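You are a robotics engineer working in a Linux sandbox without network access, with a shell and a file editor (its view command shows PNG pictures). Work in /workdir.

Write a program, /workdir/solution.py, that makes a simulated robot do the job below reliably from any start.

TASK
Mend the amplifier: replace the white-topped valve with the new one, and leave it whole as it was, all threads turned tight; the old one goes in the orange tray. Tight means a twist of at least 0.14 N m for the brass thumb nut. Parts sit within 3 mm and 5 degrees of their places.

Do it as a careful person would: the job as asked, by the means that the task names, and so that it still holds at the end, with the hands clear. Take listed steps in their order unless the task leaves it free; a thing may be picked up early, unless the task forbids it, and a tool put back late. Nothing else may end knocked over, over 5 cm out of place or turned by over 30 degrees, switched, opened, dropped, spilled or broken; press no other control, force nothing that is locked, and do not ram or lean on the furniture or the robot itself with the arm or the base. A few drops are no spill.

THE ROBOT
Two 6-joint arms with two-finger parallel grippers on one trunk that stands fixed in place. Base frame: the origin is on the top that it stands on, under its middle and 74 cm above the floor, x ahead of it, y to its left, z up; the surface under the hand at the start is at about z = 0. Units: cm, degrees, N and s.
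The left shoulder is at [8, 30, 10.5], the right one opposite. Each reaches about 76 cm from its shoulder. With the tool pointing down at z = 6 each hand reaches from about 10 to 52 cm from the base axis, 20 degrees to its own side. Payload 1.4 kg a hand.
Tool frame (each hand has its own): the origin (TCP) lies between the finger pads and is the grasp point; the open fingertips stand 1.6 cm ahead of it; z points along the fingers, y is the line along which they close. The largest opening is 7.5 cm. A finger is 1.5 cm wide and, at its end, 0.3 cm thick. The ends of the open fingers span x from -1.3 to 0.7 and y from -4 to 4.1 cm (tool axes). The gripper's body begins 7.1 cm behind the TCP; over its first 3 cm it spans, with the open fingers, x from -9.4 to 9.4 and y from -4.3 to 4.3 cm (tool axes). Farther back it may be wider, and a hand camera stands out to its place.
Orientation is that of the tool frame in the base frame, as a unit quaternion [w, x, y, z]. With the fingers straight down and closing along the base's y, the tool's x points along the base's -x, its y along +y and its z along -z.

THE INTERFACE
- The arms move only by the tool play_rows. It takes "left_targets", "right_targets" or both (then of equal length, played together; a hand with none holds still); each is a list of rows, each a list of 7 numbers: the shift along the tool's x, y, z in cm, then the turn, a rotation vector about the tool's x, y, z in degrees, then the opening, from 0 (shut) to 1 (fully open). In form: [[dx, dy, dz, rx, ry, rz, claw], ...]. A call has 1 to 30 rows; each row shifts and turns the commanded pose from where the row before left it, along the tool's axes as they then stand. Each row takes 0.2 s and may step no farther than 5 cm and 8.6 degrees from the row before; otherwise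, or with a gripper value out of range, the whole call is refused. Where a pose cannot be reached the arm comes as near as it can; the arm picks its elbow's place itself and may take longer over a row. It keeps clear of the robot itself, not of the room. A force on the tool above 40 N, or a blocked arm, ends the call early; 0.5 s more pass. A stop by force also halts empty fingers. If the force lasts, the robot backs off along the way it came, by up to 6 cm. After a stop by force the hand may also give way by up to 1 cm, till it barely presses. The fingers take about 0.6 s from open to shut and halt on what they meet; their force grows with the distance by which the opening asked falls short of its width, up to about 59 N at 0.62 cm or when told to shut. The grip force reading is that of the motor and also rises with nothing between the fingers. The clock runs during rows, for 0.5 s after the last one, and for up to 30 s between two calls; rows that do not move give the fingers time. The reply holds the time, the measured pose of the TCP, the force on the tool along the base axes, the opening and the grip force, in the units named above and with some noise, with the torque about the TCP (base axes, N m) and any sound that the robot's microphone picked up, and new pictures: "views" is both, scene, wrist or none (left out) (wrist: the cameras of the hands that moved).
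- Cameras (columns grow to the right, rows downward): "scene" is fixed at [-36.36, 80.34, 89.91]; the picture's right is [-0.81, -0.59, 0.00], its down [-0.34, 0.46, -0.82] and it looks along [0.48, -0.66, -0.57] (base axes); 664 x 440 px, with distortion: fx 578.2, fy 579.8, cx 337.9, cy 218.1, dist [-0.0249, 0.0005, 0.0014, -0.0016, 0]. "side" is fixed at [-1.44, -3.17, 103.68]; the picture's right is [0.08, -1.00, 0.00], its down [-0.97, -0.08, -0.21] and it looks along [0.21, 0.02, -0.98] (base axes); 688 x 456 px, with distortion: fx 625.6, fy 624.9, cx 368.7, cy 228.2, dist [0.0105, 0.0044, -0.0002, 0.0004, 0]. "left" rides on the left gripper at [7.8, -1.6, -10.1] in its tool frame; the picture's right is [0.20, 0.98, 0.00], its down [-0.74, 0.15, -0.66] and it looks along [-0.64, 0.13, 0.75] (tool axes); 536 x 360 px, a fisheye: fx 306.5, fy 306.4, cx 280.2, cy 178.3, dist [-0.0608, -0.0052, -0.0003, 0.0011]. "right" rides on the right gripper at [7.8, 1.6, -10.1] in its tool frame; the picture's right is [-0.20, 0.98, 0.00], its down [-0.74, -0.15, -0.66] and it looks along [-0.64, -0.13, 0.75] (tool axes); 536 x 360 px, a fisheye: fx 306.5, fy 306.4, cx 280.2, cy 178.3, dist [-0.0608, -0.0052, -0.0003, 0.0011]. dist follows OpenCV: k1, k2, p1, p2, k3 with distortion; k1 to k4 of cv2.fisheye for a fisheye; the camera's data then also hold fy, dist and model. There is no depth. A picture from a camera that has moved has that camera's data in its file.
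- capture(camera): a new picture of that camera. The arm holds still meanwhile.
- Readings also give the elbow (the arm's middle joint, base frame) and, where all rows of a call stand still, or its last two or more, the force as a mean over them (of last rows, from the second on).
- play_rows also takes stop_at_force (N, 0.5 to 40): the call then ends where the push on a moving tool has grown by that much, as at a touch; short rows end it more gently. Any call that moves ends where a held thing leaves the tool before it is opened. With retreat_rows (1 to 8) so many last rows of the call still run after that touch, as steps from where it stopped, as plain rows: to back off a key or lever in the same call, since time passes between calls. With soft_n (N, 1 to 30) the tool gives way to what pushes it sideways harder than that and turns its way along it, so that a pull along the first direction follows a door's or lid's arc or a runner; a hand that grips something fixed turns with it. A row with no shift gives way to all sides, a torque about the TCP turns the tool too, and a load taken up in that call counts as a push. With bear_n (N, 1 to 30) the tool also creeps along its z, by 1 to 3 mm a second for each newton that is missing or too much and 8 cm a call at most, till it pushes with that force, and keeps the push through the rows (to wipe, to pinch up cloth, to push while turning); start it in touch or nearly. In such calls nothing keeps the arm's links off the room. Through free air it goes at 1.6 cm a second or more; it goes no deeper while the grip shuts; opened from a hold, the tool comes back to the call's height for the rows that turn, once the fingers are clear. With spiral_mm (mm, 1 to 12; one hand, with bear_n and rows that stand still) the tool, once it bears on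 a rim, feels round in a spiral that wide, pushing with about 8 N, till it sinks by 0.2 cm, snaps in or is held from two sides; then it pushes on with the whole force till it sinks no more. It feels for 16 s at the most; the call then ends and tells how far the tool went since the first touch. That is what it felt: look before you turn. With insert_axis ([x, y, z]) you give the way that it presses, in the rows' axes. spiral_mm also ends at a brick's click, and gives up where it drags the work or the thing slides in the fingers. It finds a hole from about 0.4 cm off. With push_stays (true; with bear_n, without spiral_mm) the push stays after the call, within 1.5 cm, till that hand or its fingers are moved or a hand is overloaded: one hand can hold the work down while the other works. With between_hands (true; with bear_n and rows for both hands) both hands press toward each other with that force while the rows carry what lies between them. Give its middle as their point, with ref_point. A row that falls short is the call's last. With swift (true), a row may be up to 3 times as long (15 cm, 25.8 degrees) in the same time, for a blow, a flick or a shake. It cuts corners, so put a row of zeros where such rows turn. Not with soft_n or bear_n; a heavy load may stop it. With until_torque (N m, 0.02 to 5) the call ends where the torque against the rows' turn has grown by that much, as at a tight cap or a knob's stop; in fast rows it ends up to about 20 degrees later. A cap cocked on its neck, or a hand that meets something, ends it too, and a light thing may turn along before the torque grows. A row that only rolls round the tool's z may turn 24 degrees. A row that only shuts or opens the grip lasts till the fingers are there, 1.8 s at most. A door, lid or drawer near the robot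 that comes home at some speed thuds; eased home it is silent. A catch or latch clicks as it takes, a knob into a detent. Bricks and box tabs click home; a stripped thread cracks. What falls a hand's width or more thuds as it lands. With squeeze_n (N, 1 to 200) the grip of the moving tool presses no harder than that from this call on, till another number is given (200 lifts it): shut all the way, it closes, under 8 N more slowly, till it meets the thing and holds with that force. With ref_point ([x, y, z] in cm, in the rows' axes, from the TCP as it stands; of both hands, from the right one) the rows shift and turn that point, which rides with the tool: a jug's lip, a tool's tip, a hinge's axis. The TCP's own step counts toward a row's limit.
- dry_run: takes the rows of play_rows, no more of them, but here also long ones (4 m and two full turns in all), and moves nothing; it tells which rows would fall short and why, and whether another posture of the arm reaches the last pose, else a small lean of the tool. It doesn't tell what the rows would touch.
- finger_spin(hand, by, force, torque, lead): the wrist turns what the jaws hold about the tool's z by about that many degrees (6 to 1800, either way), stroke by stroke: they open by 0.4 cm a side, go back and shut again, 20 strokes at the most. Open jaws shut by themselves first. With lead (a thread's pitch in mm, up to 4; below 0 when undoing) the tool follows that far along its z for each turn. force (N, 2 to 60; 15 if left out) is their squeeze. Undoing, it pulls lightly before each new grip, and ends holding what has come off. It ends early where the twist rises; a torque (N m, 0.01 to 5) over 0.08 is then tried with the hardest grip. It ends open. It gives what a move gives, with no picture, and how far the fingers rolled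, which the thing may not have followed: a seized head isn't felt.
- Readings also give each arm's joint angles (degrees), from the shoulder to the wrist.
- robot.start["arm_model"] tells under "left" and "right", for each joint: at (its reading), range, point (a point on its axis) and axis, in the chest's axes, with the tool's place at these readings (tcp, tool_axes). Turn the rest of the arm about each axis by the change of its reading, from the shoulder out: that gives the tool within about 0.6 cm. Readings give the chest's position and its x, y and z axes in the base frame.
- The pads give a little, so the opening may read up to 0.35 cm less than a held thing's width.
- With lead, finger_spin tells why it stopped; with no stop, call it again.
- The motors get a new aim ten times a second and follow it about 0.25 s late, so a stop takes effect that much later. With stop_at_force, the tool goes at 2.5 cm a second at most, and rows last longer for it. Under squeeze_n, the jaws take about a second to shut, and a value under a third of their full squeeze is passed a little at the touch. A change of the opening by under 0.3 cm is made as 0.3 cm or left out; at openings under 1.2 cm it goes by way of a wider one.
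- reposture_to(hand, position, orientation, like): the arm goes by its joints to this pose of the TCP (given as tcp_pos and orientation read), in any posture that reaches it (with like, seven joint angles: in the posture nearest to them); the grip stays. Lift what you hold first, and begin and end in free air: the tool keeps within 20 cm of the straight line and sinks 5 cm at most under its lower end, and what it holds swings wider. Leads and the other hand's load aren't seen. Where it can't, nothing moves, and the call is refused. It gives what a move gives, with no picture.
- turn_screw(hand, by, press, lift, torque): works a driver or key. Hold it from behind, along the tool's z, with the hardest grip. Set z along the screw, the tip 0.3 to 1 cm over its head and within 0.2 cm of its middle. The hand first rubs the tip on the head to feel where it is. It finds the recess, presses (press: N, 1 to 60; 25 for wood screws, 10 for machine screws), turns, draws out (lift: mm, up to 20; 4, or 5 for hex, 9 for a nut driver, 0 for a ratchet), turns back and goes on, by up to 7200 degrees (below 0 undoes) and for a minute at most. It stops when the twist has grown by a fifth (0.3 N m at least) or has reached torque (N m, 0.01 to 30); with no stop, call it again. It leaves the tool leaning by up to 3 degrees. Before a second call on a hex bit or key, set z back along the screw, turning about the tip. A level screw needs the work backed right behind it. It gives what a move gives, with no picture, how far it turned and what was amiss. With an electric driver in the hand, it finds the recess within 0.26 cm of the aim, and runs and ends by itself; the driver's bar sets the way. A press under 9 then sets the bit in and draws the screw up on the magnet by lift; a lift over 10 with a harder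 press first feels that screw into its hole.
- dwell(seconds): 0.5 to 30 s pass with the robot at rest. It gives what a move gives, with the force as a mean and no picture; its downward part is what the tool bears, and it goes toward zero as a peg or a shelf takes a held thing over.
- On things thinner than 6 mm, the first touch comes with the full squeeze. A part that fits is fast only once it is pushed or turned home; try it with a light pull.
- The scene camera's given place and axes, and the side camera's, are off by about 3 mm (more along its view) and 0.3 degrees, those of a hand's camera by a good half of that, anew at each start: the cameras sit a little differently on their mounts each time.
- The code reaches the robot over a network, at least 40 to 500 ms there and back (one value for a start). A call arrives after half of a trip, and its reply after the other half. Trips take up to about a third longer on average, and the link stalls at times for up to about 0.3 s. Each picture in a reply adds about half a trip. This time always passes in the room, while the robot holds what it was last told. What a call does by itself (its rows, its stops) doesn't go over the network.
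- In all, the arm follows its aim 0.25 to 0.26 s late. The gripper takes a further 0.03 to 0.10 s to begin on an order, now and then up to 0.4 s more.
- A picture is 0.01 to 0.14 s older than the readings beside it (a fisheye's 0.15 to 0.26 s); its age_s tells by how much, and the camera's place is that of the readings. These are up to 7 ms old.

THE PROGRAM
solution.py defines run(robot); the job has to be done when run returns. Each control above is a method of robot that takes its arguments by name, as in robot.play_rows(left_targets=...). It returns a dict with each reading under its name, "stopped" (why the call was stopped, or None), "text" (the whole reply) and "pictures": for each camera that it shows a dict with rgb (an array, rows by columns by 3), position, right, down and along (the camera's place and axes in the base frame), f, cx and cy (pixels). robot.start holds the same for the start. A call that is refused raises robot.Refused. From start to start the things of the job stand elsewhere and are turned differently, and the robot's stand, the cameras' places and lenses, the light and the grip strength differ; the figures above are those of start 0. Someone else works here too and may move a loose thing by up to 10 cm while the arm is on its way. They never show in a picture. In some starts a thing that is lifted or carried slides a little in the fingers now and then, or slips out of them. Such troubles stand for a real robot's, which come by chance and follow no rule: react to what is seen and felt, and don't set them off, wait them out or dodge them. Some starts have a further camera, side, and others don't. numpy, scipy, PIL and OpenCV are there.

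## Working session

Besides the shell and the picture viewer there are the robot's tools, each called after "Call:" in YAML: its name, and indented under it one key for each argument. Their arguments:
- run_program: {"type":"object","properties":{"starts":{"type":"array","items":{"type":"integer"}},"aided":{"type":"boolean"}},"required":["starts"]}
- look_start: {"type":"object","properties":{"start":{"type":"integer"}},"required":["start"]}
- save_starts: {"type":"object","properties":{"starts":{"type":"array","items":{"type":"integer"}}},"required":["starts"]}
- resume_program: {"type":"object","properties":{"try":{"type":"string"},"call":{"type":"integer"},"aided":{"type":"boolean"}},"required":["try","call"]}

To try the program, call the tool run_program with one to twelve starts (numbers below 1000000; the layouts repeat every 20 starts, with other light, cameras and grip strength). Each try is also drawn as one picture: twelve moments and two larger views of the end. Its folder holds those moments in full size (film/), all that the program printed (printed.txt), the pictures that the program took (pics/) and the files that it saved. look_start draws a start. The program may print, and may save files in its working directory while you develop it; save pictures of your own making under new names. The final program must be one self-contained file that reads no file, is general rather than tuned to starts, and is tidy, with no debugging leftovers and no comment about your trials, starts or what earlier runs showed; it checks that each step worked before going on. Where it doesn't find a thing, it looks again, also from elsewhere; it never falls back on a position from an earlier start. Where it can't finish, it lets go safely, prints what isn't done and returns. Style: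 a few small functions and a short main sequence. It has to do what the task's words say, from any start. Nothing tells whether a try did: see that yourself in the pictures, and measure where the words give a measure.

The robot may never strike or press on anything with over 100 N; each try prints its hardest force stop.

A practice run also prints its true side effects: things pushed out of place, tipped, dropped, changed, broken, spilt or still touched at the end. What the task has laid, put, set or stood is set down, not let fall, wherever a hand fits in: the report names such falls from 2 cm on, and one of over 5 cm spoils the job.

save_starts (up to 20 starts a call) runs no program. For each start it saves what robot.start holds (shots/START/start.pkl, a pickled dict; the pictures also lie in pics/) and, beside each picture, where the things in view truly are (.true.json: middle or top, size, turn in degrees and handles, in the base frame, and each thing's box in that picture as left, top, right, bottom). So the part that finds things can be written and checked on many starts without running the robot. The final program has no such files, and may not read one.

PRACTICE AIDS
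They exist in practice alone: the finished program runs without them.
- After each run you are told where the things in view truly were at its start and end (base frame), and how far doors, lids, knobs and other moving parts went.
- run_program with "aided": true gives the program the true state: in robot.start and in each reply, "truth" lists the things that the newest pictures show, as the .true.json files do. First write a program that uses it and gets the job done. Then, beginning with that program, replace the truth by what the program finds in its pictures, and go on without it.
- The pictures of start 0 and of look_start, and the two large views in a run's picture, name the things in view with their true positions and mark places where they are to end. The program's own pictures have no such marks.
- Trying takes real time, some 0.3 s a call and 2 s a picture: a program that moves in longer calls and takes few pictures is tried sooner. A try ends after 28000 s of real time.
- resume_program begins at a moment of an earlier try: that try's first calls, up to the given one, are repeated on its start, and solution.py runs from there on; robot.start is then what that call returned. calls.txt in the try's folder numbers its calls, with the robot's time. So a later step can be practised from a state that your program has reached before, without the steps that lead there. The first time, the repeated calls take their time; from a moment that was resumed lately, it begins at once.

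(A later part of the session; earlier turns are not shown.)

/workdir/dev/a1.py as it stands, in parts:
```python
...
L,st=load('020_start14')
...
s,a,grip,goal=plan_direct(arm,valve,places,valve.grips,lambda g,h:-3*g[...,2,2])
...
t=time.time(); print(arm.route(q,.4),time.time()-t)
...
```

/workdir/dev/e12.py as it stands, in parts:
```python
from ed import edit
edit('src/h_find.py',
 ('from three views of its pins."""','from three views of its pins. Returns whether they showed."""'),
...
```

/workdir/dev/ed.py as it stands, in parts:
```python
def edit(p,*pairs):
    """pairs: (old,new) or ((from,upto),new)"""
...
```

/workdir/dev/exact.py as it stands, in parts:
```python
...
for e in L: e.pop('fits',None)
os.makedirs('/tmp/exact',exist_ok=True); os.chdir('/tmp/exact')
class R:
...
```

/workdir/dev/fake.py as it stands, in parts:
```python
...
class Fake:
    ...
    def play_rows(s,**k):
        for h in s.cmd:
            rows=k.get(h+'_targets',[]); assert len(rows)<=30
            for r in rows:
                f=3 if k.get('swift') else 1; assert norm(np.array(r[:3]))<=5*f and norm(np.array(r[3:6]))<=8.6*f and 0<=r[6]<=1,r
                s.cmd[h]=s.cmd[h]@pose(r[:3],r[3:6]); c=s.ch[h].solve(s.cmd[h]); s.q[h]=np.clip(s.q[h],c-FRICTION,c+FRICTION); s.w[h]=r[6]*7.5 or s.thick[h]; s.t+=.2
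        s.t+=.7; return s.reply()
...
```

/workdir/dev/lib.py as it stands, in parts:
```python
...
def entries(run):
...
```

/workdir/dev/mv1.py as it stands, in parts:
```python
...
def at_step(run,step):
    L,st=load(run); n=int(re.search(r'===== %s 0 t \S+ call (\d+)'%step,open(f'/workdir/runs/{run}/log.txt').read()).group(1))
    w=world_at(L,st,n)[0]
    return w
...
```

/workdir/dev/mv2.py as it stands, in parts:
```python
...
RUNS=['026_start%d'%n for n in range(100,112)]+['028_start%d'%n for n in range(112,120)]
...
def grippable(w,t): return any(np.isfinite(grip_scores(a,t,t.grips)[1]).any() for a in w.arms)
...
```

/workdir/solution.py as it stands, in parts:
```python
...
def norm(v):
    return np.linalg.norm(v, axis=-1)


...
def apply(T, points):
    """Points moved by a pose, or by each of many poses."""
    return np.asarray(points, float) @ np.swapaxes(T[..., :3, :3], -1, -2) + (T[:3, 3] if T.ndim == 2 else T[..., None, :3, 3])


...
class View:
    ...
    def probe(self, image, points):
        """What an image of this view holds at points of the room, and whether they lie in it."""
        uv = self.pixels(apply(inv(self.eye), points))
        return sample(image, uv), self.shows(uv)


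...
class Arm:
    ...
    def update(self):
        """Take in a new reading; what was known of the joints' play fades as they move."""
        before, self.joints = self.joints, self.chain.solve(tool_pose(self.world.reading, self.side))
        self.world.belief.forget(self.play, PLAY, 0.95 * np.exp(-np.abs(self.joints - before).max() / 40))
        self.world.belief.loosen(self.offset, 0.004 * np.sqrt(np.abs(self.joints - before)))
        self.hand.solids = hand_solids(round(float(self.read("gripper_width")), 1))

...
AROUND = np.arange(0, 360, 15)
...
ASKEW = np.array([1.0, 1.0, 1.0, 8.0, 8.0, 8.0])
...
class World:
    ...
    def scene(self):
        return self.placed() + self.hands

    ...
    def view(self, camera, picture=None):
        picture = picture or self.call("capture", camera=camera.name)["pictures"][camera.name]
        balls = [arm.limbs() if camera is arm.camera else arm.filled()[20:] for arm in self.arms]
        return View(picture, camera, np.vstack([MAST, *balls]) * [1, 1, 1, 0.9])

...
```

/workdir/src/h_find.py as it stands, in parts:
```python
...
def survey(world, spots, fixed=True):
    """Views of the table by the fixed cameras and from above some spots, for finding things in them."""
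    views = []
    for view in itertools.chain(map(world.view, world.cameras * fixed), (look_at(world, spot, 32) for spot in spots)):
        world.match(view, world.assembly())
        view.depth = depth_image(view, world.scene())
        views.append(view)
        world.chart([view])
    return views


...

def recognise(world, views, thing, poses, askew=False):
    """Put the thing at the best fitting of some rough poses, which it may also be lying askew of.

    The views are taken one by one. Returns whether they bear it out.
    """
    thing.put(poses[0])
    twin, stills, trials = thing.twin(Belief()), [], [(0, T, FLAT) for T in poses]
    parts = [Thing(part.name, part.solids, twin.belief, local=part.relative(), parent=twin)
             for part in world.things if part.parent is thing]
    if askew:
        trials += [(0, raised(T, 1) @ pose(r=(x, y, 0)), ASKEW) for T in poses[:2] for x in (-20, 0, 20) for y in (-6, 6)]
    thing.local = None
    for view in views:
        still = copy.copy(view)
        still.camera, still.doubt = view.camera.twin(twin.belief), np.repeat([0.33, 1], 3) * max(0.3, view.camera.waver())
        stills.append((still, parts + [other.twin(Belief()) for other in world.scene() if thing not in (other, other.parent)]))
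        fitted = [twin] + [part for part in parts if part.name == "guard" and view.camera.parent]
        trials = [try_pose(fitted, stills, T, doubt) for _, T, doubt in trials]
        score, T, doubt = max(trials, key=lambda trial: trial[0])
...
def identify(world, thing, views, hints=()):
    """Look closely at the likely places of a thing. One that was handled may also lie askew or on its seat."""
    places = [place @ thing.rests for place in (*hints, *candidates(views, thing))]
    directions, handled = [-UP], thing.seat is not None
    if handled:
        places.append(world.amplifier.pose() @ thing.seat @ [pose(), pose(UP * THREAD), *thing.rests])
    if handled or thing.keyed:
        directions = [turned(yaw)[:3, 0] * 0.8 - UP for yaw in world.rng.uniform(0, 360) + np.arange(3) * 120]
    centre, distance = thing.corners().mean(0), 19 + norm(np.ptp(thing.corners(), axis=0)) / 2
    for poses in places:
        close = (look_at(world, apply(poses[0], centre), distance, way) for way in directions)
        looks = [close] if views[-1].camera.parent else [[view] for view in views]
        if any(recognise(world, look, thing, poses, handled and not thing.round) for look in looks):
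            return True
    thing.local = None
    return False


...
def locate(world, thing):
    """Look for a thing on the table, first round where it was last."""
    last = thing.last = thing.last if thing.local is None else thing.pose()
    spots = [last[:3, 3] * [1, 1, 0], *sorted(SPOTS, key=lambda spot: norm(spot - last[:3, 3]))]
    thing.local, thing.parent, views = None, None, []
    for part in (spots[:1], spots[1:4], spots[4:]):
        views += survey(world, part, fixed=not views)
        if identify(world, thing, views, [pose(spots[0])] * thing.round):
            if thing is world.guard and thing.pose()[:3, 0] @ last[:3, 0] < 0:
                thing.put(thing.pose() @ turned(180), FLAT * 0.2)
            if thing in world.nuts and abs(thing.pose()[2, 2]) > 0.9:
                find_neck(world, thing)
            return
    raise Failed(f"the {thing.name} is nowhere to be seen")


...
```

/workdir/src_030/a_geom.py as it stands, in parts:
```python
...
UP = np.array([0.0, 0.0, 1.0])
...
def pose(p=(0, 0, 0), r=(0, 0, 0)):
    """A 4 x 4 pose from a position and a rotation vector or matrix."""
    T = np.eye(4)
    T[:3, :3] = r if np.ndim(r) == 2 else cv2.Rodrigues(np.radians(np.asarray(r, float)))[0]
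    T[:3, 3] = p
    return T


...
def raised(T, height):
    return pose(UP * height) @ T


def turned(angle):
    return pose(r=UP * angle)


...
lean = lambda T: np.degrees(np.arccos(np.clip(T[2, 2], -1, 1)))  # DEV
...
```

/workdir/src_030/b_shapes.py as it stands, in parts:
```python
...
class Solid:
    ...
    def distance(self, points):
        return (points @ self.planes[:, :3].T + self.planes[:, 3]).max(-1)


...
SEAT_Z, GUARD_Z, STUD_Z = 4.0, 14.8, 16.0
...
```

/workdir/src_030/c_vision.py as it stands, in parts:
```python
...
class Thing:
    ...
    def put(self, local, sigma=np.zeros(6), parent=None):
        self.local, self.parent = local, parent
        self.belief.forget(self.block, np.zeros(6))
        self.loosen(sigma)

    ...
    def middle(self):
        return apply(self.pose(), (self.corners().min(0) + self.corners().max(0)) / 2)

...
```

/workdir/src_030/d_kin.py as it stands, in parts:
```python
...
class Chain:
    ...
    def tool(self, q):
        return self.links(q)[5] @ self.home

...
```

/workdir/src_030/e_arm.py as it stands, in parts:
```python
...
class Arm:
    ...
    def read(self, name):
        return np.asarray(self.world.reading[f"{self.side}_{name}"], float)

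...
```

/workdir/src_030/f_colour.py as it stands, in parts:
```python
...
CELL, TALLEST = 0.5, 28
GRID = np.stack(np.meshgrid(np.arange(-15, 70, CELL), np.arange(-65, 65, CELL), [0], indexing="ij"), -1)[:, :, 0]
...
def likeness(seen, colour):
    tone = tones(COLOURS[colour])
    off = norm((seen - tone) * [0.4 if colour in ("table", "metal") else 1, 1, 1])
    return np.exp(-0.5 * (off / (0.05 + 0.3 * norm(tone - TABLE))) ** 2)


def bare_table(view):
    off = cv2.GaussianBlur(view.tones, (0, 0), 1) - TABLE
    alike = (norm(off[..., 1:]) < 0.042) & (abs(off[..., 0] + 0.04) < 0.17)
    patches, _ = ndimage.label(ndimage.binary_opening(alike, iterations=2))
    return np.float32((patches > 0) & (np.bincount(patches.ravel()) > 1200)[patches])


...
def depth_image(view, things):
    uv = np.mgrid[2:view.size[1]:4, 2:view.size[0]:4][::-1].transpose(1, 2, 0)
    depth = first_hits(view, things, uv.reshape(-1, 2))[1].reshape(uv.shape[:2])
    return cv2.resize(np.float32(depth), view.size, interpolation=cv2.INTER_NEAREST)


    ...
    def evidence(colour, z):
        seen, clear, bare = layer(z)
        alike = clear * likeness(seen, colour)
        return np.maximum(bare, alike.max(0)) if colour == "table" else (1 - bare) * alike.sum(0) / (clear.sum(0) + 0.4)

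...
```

View /workdir/v/z.png

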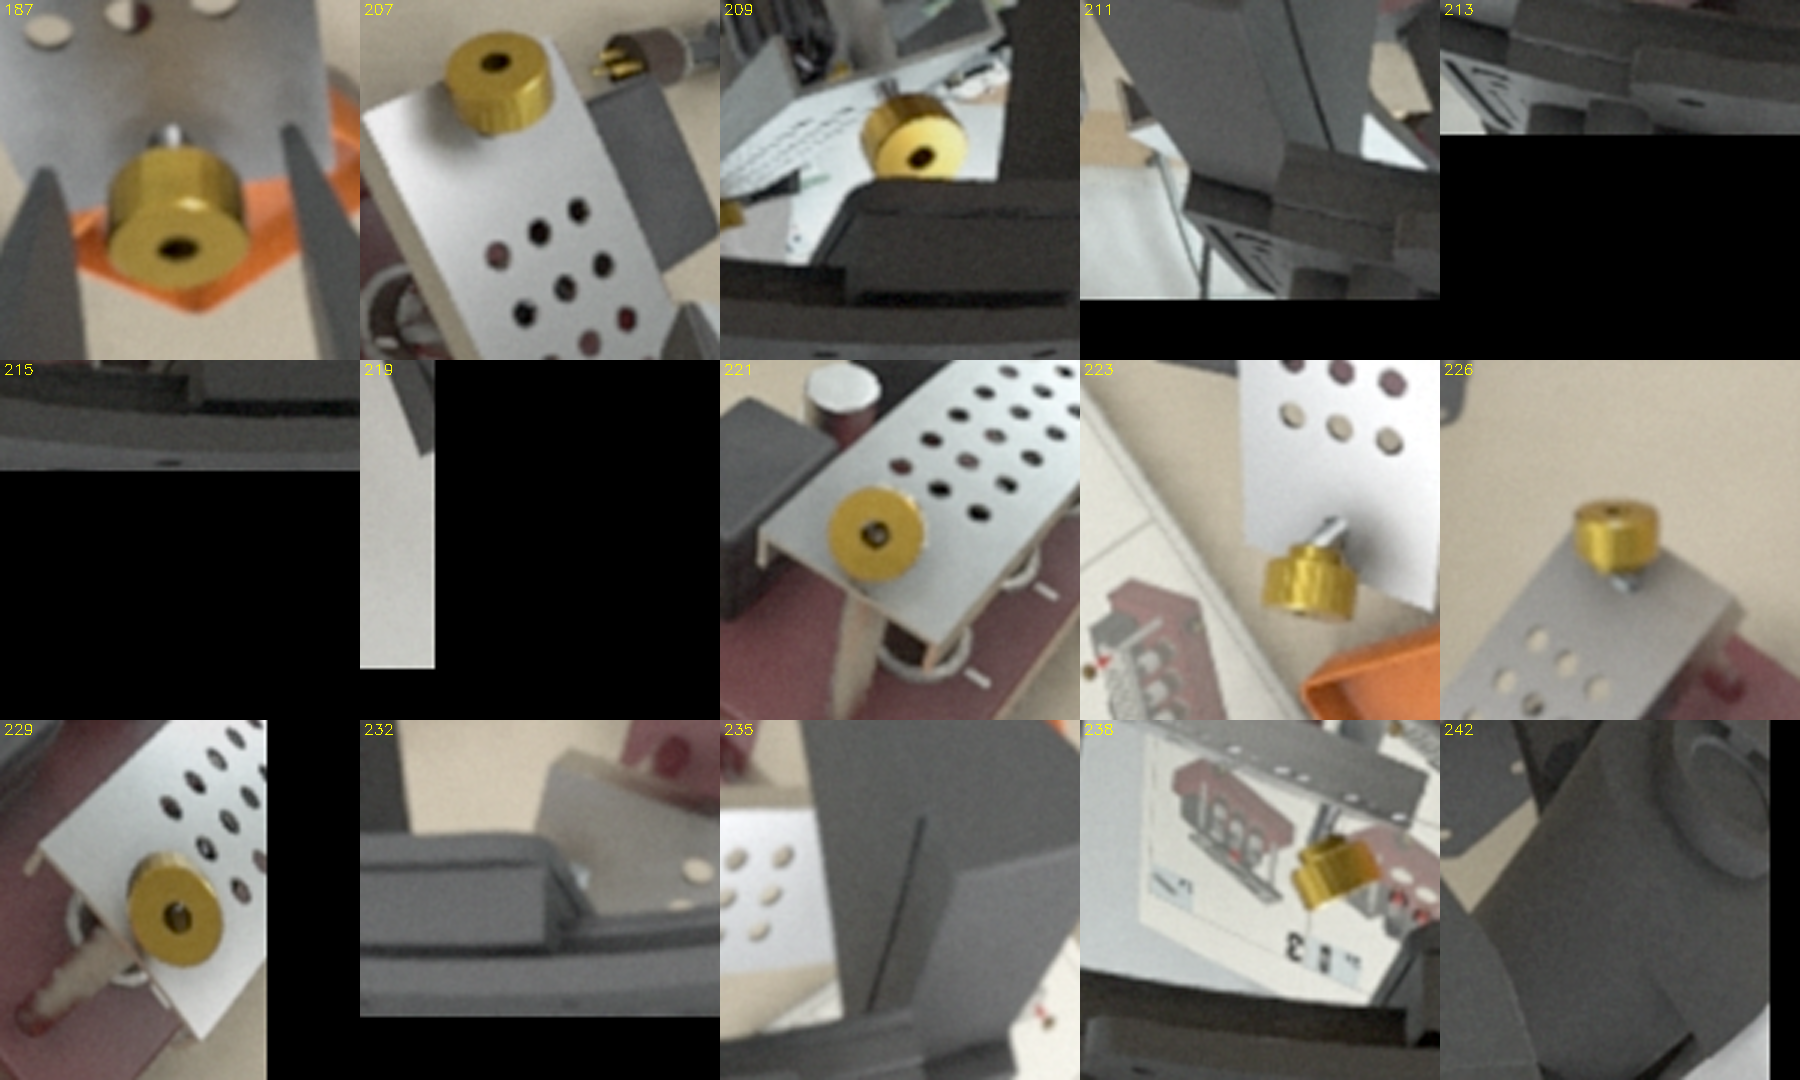

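```bash
cd /workdir/dev; cat > sl2.py <<'E'
from lib import *
import re
for f in sorted(glob.glob('/workdir/runs/0[123]*/log.txt')):
    txt=open(f).read(); drops=[int(x) for x in re.findall(r'TEST DROP (\d+)',txt)]
    for m in re.finditer(r'#(\d+) play_rows.*left the tool.*\nMISHAP the (.*) slipped out of the fingers (.*)',txt):
        n=int(m.group(1))
        if any(0<=n-d<8 for d in drops): continue
        run=f.split('/')[-2]; L={e['n']:e for e in entries(run)}; e=L[n]; side='left' if 'left_targets' in e['args'] else 'right'
        k=max(i for i in range(1,n) if L[i]['args'].get('squeeze_n',200)<200)
        print(run,m.group(2),'at',e['reply'][side+'_tcp_pos'],'taken',L[k]['reply'][side+'_tcp_pos'],'after %.1fs'%(e['reply']['time']-L[k]['reply']['time']),re.findall(r"'(\w+)'",m.group(3))[:-3],flush=True)
E
timeout 500 python3 sl2.py; grep -n -A32 "^def candidates" ../src/f_colour.py; grep -n -B1 -A16 "^def amplifier_solids\|^def nut_solids" ../src/b_shapes.py; grep -n "STUD_Z\b.*=\|GUARD_Z.*=" ../src/b_shapes.py
```

```text
020_start17 guard at [32.95, 35.04, 3.99] taken [33.15, 35.2, 1.83] after 3.2s ['put_guard_on', 'bring', 'pick', 'slide']
021_start22 guard at [29.79, -28.89, 19.27] taken [35.59, -33.97, 1.82] after 7.2s ['put_guard_on', 'lower_onto', 'carry', 'carry', 'travel']
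021_start27 guard at [30.01, -24.82, 18.74] taken [25.94, -35.32, 1.76] after 6.5s ['put_guard_on', 'lower_onto', 'carry', 'carry', 'travel']
022_start19 thumb nut at [26.26, 9.66, 23.51] taken [26.36, 3.87, 17.12] after 7.1s ['take_off', 'park', 'carry', 'carry', 'travel']
022_start19 guard at [16.51, 15.65, 5.78] taken [16.38, 15.06, 3.06] after 3.0s ['put_guard_on', 'bring', 'pick', 'slide']
022_start19 guard at [16.04, 15.04, 4.6] taken [15.85, 15.16, 2.28] after 3.3s ['put_guard_on', 'bring', 'pick', 'slide']
022_start19 thumb nut at [24.75, 12.56, 4.36] taken [24.55, 12.51, 2.39] after 2.9s ['put_nut_on', 'bring', 'pick', 'slide']
023_start52 thumb nut at [20.08, 37.47, 3.72] taken [19.97, 37.45, 1.81] after 3.5s ['put_nut_on', 'lower_onto', 'carry', 'carry', 'travel']
023_start52 thumb nut at [33.7, -15.86, 10.22] taken [33.42, -24.32, 2.16] after 4.6s ['put_nut_on', 'lower_onto', 'carry', 'carry', 'travel']
023_start52 thumb nut at [36.84, -19.8, 5.25] taken [39.48, -15.12, 2.18] after 5.0s ['put_nut_on', 'bring', 'park', 'carry', 'carry', 'travel']
024_start37 new valve at [41.74, -4.37, 5.47] taken [41.65, -4.22, 2.1] after 5.2s ['plug_in', 'bring', 'hand_over', 'travel']
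024_start9 thumb nut at [13.82, 8.62, 26.09] taken [12.44, 15.71, 17.18] after 7.1s ['take_off', 'park', 'carry', 'carry', 'travel']
025_start6 guard at [37.92, -35.64, 17.3] taken [42.36, -35.47, 2.05] after 6.5s ['put_guard_on', 'lower_onto', 'carry', 'carry', 'travel']
026_start105 thumb nut at [33.38, -19.95, 11.59] taken [33.79, -25.06, 1.96] after 5.8s ['put_nut_on', 'lower_onto', 'carry', 'travel']
026_start109 new valve at [26.27, -11.71, 5.06] taken [26.17, -11.77, 2.13] after 3.1s ['plug_in', 'bring', 'pick', 'slide']
027_start31 thumb nut at [22.93, 6.58, 21.41] taken [16.93, 2.48, 17.72] after 6.6s ['take_off', 'take_off', 'park', 'carry', 'carry', 'travel']
028_start113 thumb nut at [25.44, 10.17, 18.2] taken [25.89, 5.43, 17.34] after 6.3s ['take_off', 'park', 'carry', 'travel']
028_start116 thumb nut at [27.08, -27.13, 3.92] taken [26.87, -27.04, 1.95] after 2.8s ['put_nut_on', 'bring', 'pick', 'slide']
032_start19 thumb nut at [25.88, 1.99, 19.31] taken [25.84, 1.77, 17.67] after 2.7s ['take_off', 'unscrew', 'slide']
59:def candidates(views, thing):
60-    """The places on the table (poses) where the views best show the colours of the thing."""
61-    images = [np.dstack([view.tones, view.depth, bare_table(view)]) for view in views]
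62-
63-    @functools.cache
64-    def layer(z):
65-        seen, inside = map(np.array, zip(*[view.probe(image, GRID + UP * z) for view, image in zip(views, images)]))
66-        clear = inside & (seen[..., 3] > [norm(GRID + UP * z - view.eye[:3, 3]) - 1 for view in views])
67-        return seen[..., :3], clear, (seen[..., 4] * inside).max(0)
68-
69-    def evidence(colour, z):
70-        seen, clear, bare = layer(z)
71-        alike = clear * likeness(seen, colour)
72-        return np.maximum(bare, alike.max(0)) if colour == "table" else (1 - bare) * alike.sum(0) / (clear.sum(0) + 0.4)
73-
74-    yaws, parts, edges = np.arange(0, 1 if thing.round else 360, 10), top_view(thing), (np.arange(-31, 31) + 0.5) * CELL
75-    score = np.float32([WORKSPACE] * len(yaws))
76-    for colour, points in parts.items():
77-        share, levels = np.zeros_like(score), np.round(points[:, 2] / 0.7) * 0.7
78-        for z in np.unique(levels):
79-            image = np.float32(evidence(colour, z))
80-            for k, yaw in enumerate(yaws):
81-                kernel = np.histogram2d(*apply(turned(yaw), points[levels == z])[:, :2].T, edges)[0]
82-                share[k] += cv2.filter2D(image, -1, kernel / len(points), borderType=cv2.BORDER_CONSTANT)
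83-        score *= (0.05 + np.abs(share)) ** (1 / len(parts))
84-    peaks = np.argwhere((score > 0.28) & (score == ndimage.maximum_filter(score, (11, 11, 11), mode="wrap")))
85-    peaks = peaks[np.argsort(-score[tuple(peaks.T)])[:4]]
86-    P("candidates", thing.name, [(round(float(score[k, i, j]), 2), *GRID[i, j, :2].tolist(), int(yaws[k])) for k, i, j in peaks])  # DEV
87-    return [pose(GRID[i, j]) @ turned(yaws[k]) for k, i, j in peaks]
88-
89-
90-def bore_score(view, nut):
91-    """How nearly (0 to 1) the darkest spot on a nut lies at the nearer end of its bore."""
77-
78:def amplifier_solids():
79-    solids = [Solid(box((-11.45, 11.45), (-3.755, 10.165), (0.49, 5), 0.1), "maroon"),
80-              Solid(rod(1.28, 5, 9.12, 0, 7.67, 12), "metal", seen=False),
81-              Solid(rod(1.28, 9.12, 9.13, 0, 7.67), "metal", hard=False),
82-              Solid(box((7.6, 9.8), (-5.7, -3.8), (1.6, 3.8)), "black", seen=False)]
83-    for x in (-6, 6):
84-        solids.append(Solid(box((x - 2.94, x + 2.94), (5.35, 9.65), (4.8, 9.93), 0.2), "black"))
85-    for x in STUDS:
86-        solids += [Solid(rod(0.59, 5, 14.6, x, 0, 12), "metal"), Solid(rod(0.25, 14.6, STUD_Z, x, 0, 10), "metal")]
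87-    for x in SOCKETS:
88-        solids += [Solid(rod(1.78, 5, 5.39, x), "ivory", hard=False),
89-                   Solid(box((x - 0.15, x + 0.15), (-2.95, -2.1), (5, 5.02)), "ivory", hard=False)]
90-        solids += [Solid(rod(0.24, 5.39, 5.4, x + b, -a, 10), "hole", hard=False) for a, b in PINS]
91-    return solids
92-
93-
94-def guard_solids():
--
101-
102:def nut_solids():
103-    return [Solid(rod(1.055, 0.4, NUT_HEIGHT), "brass"), Solid(rod(0.6, 0, 0.4), "brass"),
104-            Solid(rod(0.31, -0.01, NUT_HEIGHT + 0.01, sides=10), "bore", hard=False)]
105-
106-
107-def valve_solids(top):
108-    dome = [(1.42, 6.62)] + [(1.42 * np.cos(a), 8.1 + 1.52 * np.sin(a)) for a in np.radians([0, 20, 40, 60, 82])]
109-    solids = [Solid(rod(1.485, PIN_LENGTH, 3.8), "brown"), Solid(rod(1.38, 3.8, 6.62, sides=12), "glass", seen=False),
110-              Solid(lathe(dome, sides=16), top, seen=top != "glass"),
111-              Solid(box((1.48, 1.52), (-0.125, 0.125), (1.8, 3.2)), "ivory", hard=False)]
112-    pin = [(0.08, 0), (0.16, 0.2), (0.16, PIN_LENGTH)]
113-    return solids + [Solid(lathe(pin, x, y, 8), "brass", seen=False, hard=False) for x, y in PINS]
114-
115-
116-def holder_solids():
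117-    return [Solid(rod(3.4, 0, HOLDER_Z, sides=28), "wood"), Solid(rod(1.58, HOLDER_Z, HOLDER_Z + 0.01), "bore", hard=False)]
118-
73:SEAT_Z, GUARD_Z, STUD_Z = 4.0, 14.8, 16.0
```

```bash
cd /workdir/dev; sed -n 1,58p ../src/f_colour.py; sed -n 90,102p ../src/f_colour.py; cat > mv5.py <<'E'
from mv2 import *
for run in RUNS[int(sys.argv[1])::6]:
    w=at_step(run,'take_off'); t=w.nuts[0]; A=w.amplifier.pose(); rows={}
    for off in (0,1):
        if off: w.guard.local=None; w.nuts[1].local=None
        for y in (9,6.5,4,2.5,0,-3):
            s=''
            for x in (-10.5,-8,-5,-2.5,0,2.5,5,8,10.5):
                t.put(A@pose((x,y,5)))
                s+='#' if w.distance(t.middle()[None]+UP*.3,[t],clutter=False)[0]<.95 else '+' if grippable(w,t) else '.'
            rows[y]=rows.get(y,'')+s+'   '
        if not off:
            g=''
            for x in (-8,-4,0,4,7): t.put(A@pose((x,1,GUARD_Z))); g+='+' if grippable(w,t) else '.'
            g+=' '
            for yaw in range(0,360,45): t.put(A@raised(t.seat,1)@turned(yaw)@pose(r=(0,48,0))); g+='+' if grippable(w,t) else '.'
    print(run,g); print('\n'.join(rows.values()),flush=True)
E
(OMP_NUM_THREADS=1 timeout 570 python3 mv5.py 0 > /tmp/m0 2>&1 & OMP_NUM_THREADS=1 timeout 570 python3 mv5.py 1 > /tmp/m1 2>&1; wait); paste /tmp/m0 /tmp/m1 | expand -t 40
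```

```text
# ---------------------------------------------------------------- colours on the table

CELL, TALLEST = 0.5, 28
GRID = np.stack(np.meshgrid(np.arange(-15, 70, CELL), np.arange(-65, 65, CELL), [0], indexing="ij"), -1)[:, :, 0]
WORKSPACE = (abs(GRID[..., 0] - 33) < 27) & (abs(GRID[..., 1]) < 48) & (norm(abs(GRID) - [3, 30, 0]) > 10)
TABLE = tones(COLOURS["table"])


def colour_cast(view):
    """How far the most common colour of the table's top is from the supposed one."""
    seen, inside = view.probe(view.tones, GRID)
    seen, cast = seen[inside & (abs(GRID[..., 0] - 20) < 25) & (abs(GRID[..., 1]) < 48)] - TABLE, np.zeros(3)
    for width in (0.12, 0.08, 0.05, 0.04, 0.03, 0.03):
        cast = np.average(seen, 0, np.exp(-0.5 * (norm((seen - cast) * [0.4, 1, 1]) / width) ** 2) + 1e-12)
    return cast.astype(np.float32)


def likeness(seen, colour):
    tone = tones(COLOURS[colour])
    off = norm((seen - tone) * [0.4 if colour in ("table", "metal") else 1, 1, 1])
    return np.exp(-0.5 * (off / (0.05 + 0.3 * norm(tone - TABLE))) ** 2)


def bare_table(view):
    off = cv2.GaussianBlur(view.tones, (0, 0), 1) - TABLE
    alike = (norm(off[..., 1:]) < 0.042) & (abs(off[..., 0] + 0.04) < 0.17)
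    patches, _ = ndimage.label(ndimage.binary_opening(alike, iterations=2))
    return np.float32((patches > 0) & (np.bincount(patches.ravel()) > 1200)[patches])


def carve(heights, view):
    """Lower the heights, one for each square cm, to where the view surely sees the bare table past them."""
    levels, border = np.arange(TALLEST)[:, None, None], max(2, int(1.5 * np.radians(view.camera.waver()) * view.focal[0]))
    P("  carve", view.camera.name, border)  # DEV
    bare, inside = view.probe(ndimage.minimum_filter(bare_table(view), 2 * border + 1), GRID[::2, ::2] + levels[..., None] * UP)
    return np.where(inside & (bare > 0.9), np.minimum(levels, heights), heights).min(0)


def depth_image(view, things):
    uv = np.mgrid[2:view.size[1]:4, 2:view.size[0]:4][::-1].transpose(1, 2, 0)
    depth = first_hits(view, things, uv.reshape(-1, 2))[1].reshape(uv.shape[:2])
    return cv2.resize(np.float32(depth), view.size, interpolation=cv2.INTER_NEAREST)


def top_view(thing):
    """For each colour the points at which it shows from above, when the thing lies on the table."""
    rest, eye = thing.rests[0], UP * 500
    corners = apply(rest, thing.corners())
    low, high = corners.min(0) - 1.2, corners.max(0) + 1.2
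    step = norm(high - low) / 45
    ground = np.array([(x, y, 0) for x in np.arange(low[0], high[0], step) for y in np.arange(low[1], high[1], step)])
    rays = unit(ground - eye)
    depths = np.array([solid.depth(apply(inv(rest), eye), rays @ rest[:3, :3]) for solid in thing.solids] + [norm(ground - eye)])
    colours = np.array([solid.colour for solid in thing.solids] + ["table"])[depths.argmin(0)]
    points = eye + rays * depths.min(0)[:, None]
    return {colour: points[colours == colour] for colour in sorted(set(colours) - {"glass", "hole", "bore", "ivory"})}


def bore_score(view, nut):
    """How nearly (0 to 1) the darkest spot on a nut lies at the nearer end of its bore."""
    C = inv(view.camera.pose()) @ nut.pose()
    end = NUT_HEIGHT * (inv(C)[2, 3] > 0)
    rings = (0.18, end), (0.4, end), (0.7, NUT_HEIGHT / 2)
    brightness = np.array([sample(view.tones, view.pixels(apply(C, lathe([ring]))))[:, 0] for ring in rings])
    return max(0, np.median(brightness[2]) - np.median(brightness[0])) / (np.median(brightness[2]) - brightness.min() + 0.01)


def roll_score(view, valve, scene):
    """How much the pins and the mark of a valve look as they do in the view."""
    uv = view.pixels(apply(inv(view.camera.pose()) @ valve.pose(), rod(1.6, 0, 3.4)))
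    uv = np.stack(np.meshgrid(*np.linspace(uv.min(0), uv.max(0), 60).T), -1).reshape(-1, 2).clip(0, view.size - 1)
026_start100 +++++ ++++++++             026_start101 +++++ ++++++++
+#######+   +#######+                   +#######+   +#######+   
+#######+   +#######+                   +#######+   +#######+   
+.......+   +...+...+                   +.......+   +...+...+   
+.......+   +.+.+.+.+                   +.......+   ++..+.+.+   
#+#.#.#+#   #+#+#+#+#                   #+#.#.#+#   #+#+#+#+#   
+++++++++   +++++++++                   +++++++++   +++++++++   
026_start106 +++++ ++++++++             026_start107 +++++ ++++++++
+#######+   +#######+                   +#######+   +#######+   
+#######+   +#######+                   +#######+   +#######+   
+.......+   +...+...+                   +.......+   +...+...+   
+.......+   +...+...+                   +.......+   +.+.+.+.+   
#+#.#.#+#   #+#+#+#+#                   #+#.#.#+#   #+#+#+#+#   
++++...++   +++++++++                   +++++++++   +++++++++   
028_start112 +++++ ++++++++             028_start113 +++++ ++++++++
+#######+   +#######+                   +#######+   +#######+   
+#######+   +#######+                   +#######+   +#######+   
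+.......+   +...+...+                   +.......+   +...+...+   
+.......+   +...+.+.+                   +.......+   +++.+.+.+   
#+#.#.#+#   #+#+#+#+#                   #+#.#.#+#   #+#+#+#+#   
+++++++++   +++++++++                   +++++++++   +++++++++   
028_start118 +++++ ++++++++             028_start119 +++++ ++++++++
+#######+   +#######+                   +#######+   +#######+   
+#######+   +#######+                   +#######.   +#######+   
+.......+   +...+...+                   +........   +...+...+   
+.......+   +++.+.+.+                   .........   +...+..++   
#.#.#.#+#   #+#+#+#+#                   #+#.#.#+#   #+#+#+#+#   
+++++++++   +++++++++                   +++++++++   +++++++++   
```

```bash
cd /workdir; cat > dev/e14.py <<'E'
from ed import edit
edit('src/f_colour.py',
 (('def candidates(','    def evidence('),'''def colours_at(views, points):
    """What each view shows at points, whether it has a clear sight of them, and whether any sees the bare table past them."""
    seen, inside = map(np.array, zip(*[view.probe(view.layers, points) for view in views]))
    clear = inside & (seen[..., 3] > [norm(points - view.eye[:3, 3]) - 1 for view in views])
    return seen[..., :3], clear, (seen[..., 4] * inside).max(0)


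def candidates(views, thing):
    """The places on the table (poses) where the views best show the colours of the thing."""
    layer = functools.cache(lambda z: colours_at(views, GRID + UP * z))

'''),
 ('def bore_score(','''def perches(world, views):
    """The place on the amplifier (a list of one pose, or none) where the views best show the brass of a fallen nut."""
    grid = itertools.product(np.arange(-11, 11.1, CELL), np.arange(-3.5, 10, CELL), (CHASSIS_Z, TRANSFORMER_Z, GUARD_Z))
    points = apply(world.amplifier.pose(), list(grid))
    points = points[abs(world.distance(points + UP, clutter=False) - 0.9) < 0.2]
    seen, clear, _ = colours_at(views, points + UP)
    score = np.sum(clear * likeness(seen, "brass"), 0) / (clear.sum(0) + 1)
    P("perch", "%.2f" % score.max(), points[score.argmax()])  # DEV
    return [pose(points[score.argmax()])] if score.max() > 0.25 else []


def bore_score('''))
edit('src/b_shapes.py',
 ('SEAT_Z, GUARD_Z, STUD_Z = 4.0, 14.8, 16.0','SEAT_Z, CHASSIS_Z, TRANSFORMER_Z, GUARD_Z, STUD_Z = 4.0, 5.0, 9.93, 14.8, 16.0'),
 ('(0.49, 5), 0.1)','(0.49, CHASSIS_Z), 0.1)'),('(4.8, 9.93)','(4.8, TRANSFORMER_Z)'))
edit('src/h_find.py',
 ('view.depth = depth_image(view, world.scene())','view.layers = np.dstack([view.tones, depth_image(view, world.scene()), bare_table(view)])'),
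 ('def recognise(','''def tilted(thing, poses):
    """Poses near these in which the thing may lean or hang on something."""
    if thing.round:
        return [raised(poses[0], 0.7) @ turned(yaw) @ pose(r=(0, 40, 0)) for yaw in AROUND[::3]]
    return [raised(T, 1) @ pose(r=(x, y, 0)) for T in poses[:2] for x in (-20, 0, 20) for y in (-6, 6)]


def recognise('''),
 ('[(0, raised(T, 1) @ pose(r=(x, y, 0)), ASKEW) for T in poses[:2] for x in (-20, 0, 20) for y in (-6, 6)]','[(0, T, ASKEW) for T in tilted(thing, poses)]'),
 ('handled and not thing.round) for','handled) for'),
 ('''        if identify(world, thing, views, [pose(spots[0])] * thing.round):''','''        if identify(world, thing, views, [pose(spots[0]), *perches(world, views)] if thing in world.nuts else []):'''),
 ('"""Look for a thing on the table, first','"""Look for a thing, first'))
E
PYTHONPATH=dev python3 dev/e14.py; grep -n "view.depth\|\.layers" src/*.py | cut -c1-150; cd dev; sed -n '1,21p' exact.py > exact6.py; cat >> exact6.py <<'E'
import lib
R.peak=1e9
G={}; exec(compile(open(d+'/solution.py').read(),'solution.py','exec'),G)
rec=G['recognise']; tp=G['try_pose']; last={}; ident=G['identify']
def truth(): return [t['centre'] for e in L[max(1,R.n-6):R.n+1] for t in e['reply'].get('truth',[]) if t['name']=='brass thumb nut']
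def try_pose(things,stills,T,doubt):
    last['a']=things,stills; return tp(things,stills,T,doubt)
def P(*a):
    if a[0]=='recognise' and a[1]=='thumb nut': last['s']=a[2].max(),a[4]
def recognise(world,views,thing,poses,askew=False):
    r=rec(world,views,thing,poses,askew)
    if thing.name=='thumb nut' and len(last['a'][1])==3:
        s,T,_=max((tp(*last['a'],T,G['ASKEW']) for T in lib.tilted(thing,poses)),key=lambda t:t[0]); mid=(T@[0,0,.73,1])[:3]
        print('#%d old %.2f %s askew %.2f lean %.0f'%(R.n,*last['s'],s,lib.lean(T)),mid.round(1),'err %.1f'%min([np.linalg.norm(mid-c) for c in truth()]+[99]),flush=True)
    return r
def identify(world,thing,views,hints=()):
    if thing.name=='thumb nut':
        for v in views: v.layers=np.dstack([v.tones,v.depth,G['bare_table'](v)])
        lib.P=lambda *a:print('   ',len(views),*a); lib.perches(world,views)
    return ident(world,thing,views,hints)
G.update(try_pose=try_pose,P=P,recognise=recognise,identify=identify); del L[int(sys.argv[2]):]; G['run'](R())
E
sed -i "s#/tmp/exact'#/tmp/exact'+sys.argv[1]#g" exact6.py; sed -n '19,23p' exact6.py | cut -c1-100
(OMP_NUM_THREADS=1 timeout 570 python3 exact6.py 032_start19 700 > /tmp/m0 2>&1 & (OMP_NUM_THREADS=1 timeout 280 python3 exact6.py 027_start31 450;  OMP_NUM_THREADS=1 timeout 280 python3 exact6.py 027_start22 800) > /tmp/m1 2>&1; wait); cat /tmp/m0 /tmp/m1 | cut -c1-150 | head -110
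```

```text
src/f_colour.py:61:    seen, inside = map(np.array, zip(*[view.probe(view.layers, points) for view in views]))
src/h_find.py:40:        view.layers = np.dstack([view.tones, depth_image(view, world.scene()), bare_table(view)])
            r=dict(e['reply']); r['pictures']={c:dict(p,rgb=np.ascontiguousarray(p['rgb'])) for c,p 
            return r
        return f
import lib
R.peak=1e9
Mishap at 'take off': the thumb nut slipped out of the fingers.
    3 perch 0.52 [26.96  2.9  14.8 ]
#219 old 0.21 lean 90 askew 0.13 lean 40 [30.6 32.3  0.3] err 34.1
#226 old 0.35 lean 90 askew 0.49 lean 41 [26.4  2.4 16.2] err 0.3
    6 perch 0.56 [26.97  2.91 14.8 ]
#244 old 0.35 lean 90 askew 0.44 lean 40 [23.  33.   2.1] err 33.7
#264 old 0.36 lean 90 askew 0.64 lean 47 [26.4  2.5 16.2] err 0.3
    14 perch 0.56 [26.97  2.9  14.8 ]
#295 old 0.32 lean 90 askew 0.44 lean 36 [22.9 33.   2.1] err 33.7
#308 old 0.31 lean 90 askew 0.32 lean 38 [23.  32.9  2.3] err 33.5
#318 old 0.41 lean 90 askew 0.69 lean 49 [26.4  2.5 16.2] err 0.3
Mishap at 'take off': the thumb nut is nowhere to be seen.
    3 perch 0.54 [26.95  2.91 14.8 ]
#356 old 0.38 lean 90 askew 0.66 lean 47 [26.3  2.4 16.2] err 0.3
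    6 perch 0.55 [26.94  2.92 14.8 ]
#384 old 0.33 lean 0 askew 0.69 lean 47 [26.3  2.4 16.2] err 0.3
    14 perch 0.59 [26.95  2.91 14.8 ]
#415 old 0.36 lean 90 askew 0.40 lean 37 [23.  32.9  2.1] err 33.6
#427 old 0.24 lean 0 askew 0.02 lean 39 [29.2 33.3  1.1] err 34.4
#435 old 0.39 lean 90 askew 0.68 lean 46 [26.3  2.4 16.1] err 0.3
Mishap at 'take off': the thumb nut is nowhere to be seen.
    3 perch 0.52 [26.94  2.9  14.8 ]
#466 old 0.43 lean 90 askew 0.60 lean 48 [26.3  2.4 16.2] err 0.3
    6 perch 0.52 [26.94  2.9  14.8 ]
#482 old 0.25 lean 90 askew 0.41 lean 40 [22.8 32.9  2.1] err 33.6
#492 old 0.33 lean 90 askew 0.16 lean 40 [29.1 33.3  0.9] err 34.4
#504 old 0.34 lean 90 askew 0.60 lean 46 [26.4  2.5 16.2] err 0.3
    14 perch 0.52 [26.94  2.89 14.8 ]
#536 old 0.30 lean 90 askew 0.40 lean 40 [22.9 33.1  2.1] err 33.8
#557 old 0.37 lean 90 askew 0.61 lean 45 [26.4  2.5 16.1] err 0.3
Mishap at 'take off': the thumb nut is nowhere to be seen.
    3 perch 0.55 [26.92  2.9  14.8 ]
#580 old 0.31 lean 90 askew 0.38 lean 37 [22.9 33.   2. ] err 33.8
#589 old 0.36 lean 90 askew 0.55 lean 47 [26.3  2.5 16.3] err 0.2
    6 perch 0.60 [26.92  2.9  14.8 ]
#606 old 0.35 lean 90 askew 0.43 lean 37 [22.7 32.9  2.1] err 33.6
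#614 old 0.31 lean 90 askew 0.09 lean 36 [29.3 33.7  0.7] err 34.9
#620 old 0.30 lean 90 askew 0.34 lean 39 [23.3 33.1  2.7] err 33.6
#627 old 0.33 lean 90 askew 0.67 lean 47 [26.2  2.5 16.3] err 0.2
    14 perch 0.60 [26.92  2.9  14.8 ]
#657 old 0.28 lean 90 askew 0.36 lean 39 [22.7 32.8  2.1] err 33.5
#678 old 0.34 lean 0 askew 0.54 lean 47 [26.4  2.5 16.3] err 0.3
    3 perch 0.47 [19.09  3.99 14.8 ]
#314 old 0.75 lean 0 askew 0.42 lean 46 [19.6  3.2 15.6] err 0.2
    3 perch 0.08 [16.42  5.   14.8 ]
#203 old 0.74 lean 90 askew 0.33 lean 37 [17.5 38.8  1. ] err 0.2
    3 perch 0.08 [16.36  5.5  14.8 ]
#230 old 0.79 lean 90 askew 0.25 lean 37 [25.9 35.6  1.2] err 0.4
    3 perch 0.08 [16.42  4.98 14.8 ]
#256 old 0.85 lean 180 askew 0.43 lean 40 [32.1 28.5  0.4] err 0.5
test: inverted thumb nut 258
    3 perch 0.22 [ 18.92 -14.87  14.8 ]
#641 old 0.88 lean 180 askew 0.43 lean 35 [27.2 31.3  0.4] err 0.5
    3 perch 0.36 [ 18.98 -15.36  14.8 ]
#669 old 0.66 lean 180 askew 0.46 lean 33 [32.1 32.3  0.4] err 0.5
    3 perch 0.35 [ 18.98 -15.37  14.8 ]
#696 old 0.79 lean 180 askew 0.51 lean 37 [32.   0.6  0.3] err 0.7
    3 perch 0.33 [ 18.97 -15.35  14.8 ]
#732 old 0.71 lean 90 askew 0.29 lean 36 [18.7 22.5  0.7] err 0.3
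    3 perch 0.33 [ 18.97 -15.36  14.8 ]
#754 old 0.59 lean 90 askew 0.35 lean 47 [18.8 22.8  0.8] err 0.3
    3 perch 0.35 [ 18.97 -15.35  14.8 ]
#782 old 0.79 lean 0 askew 0.45 lean 45 [24.3 26.2  0.7] err 0.2
```

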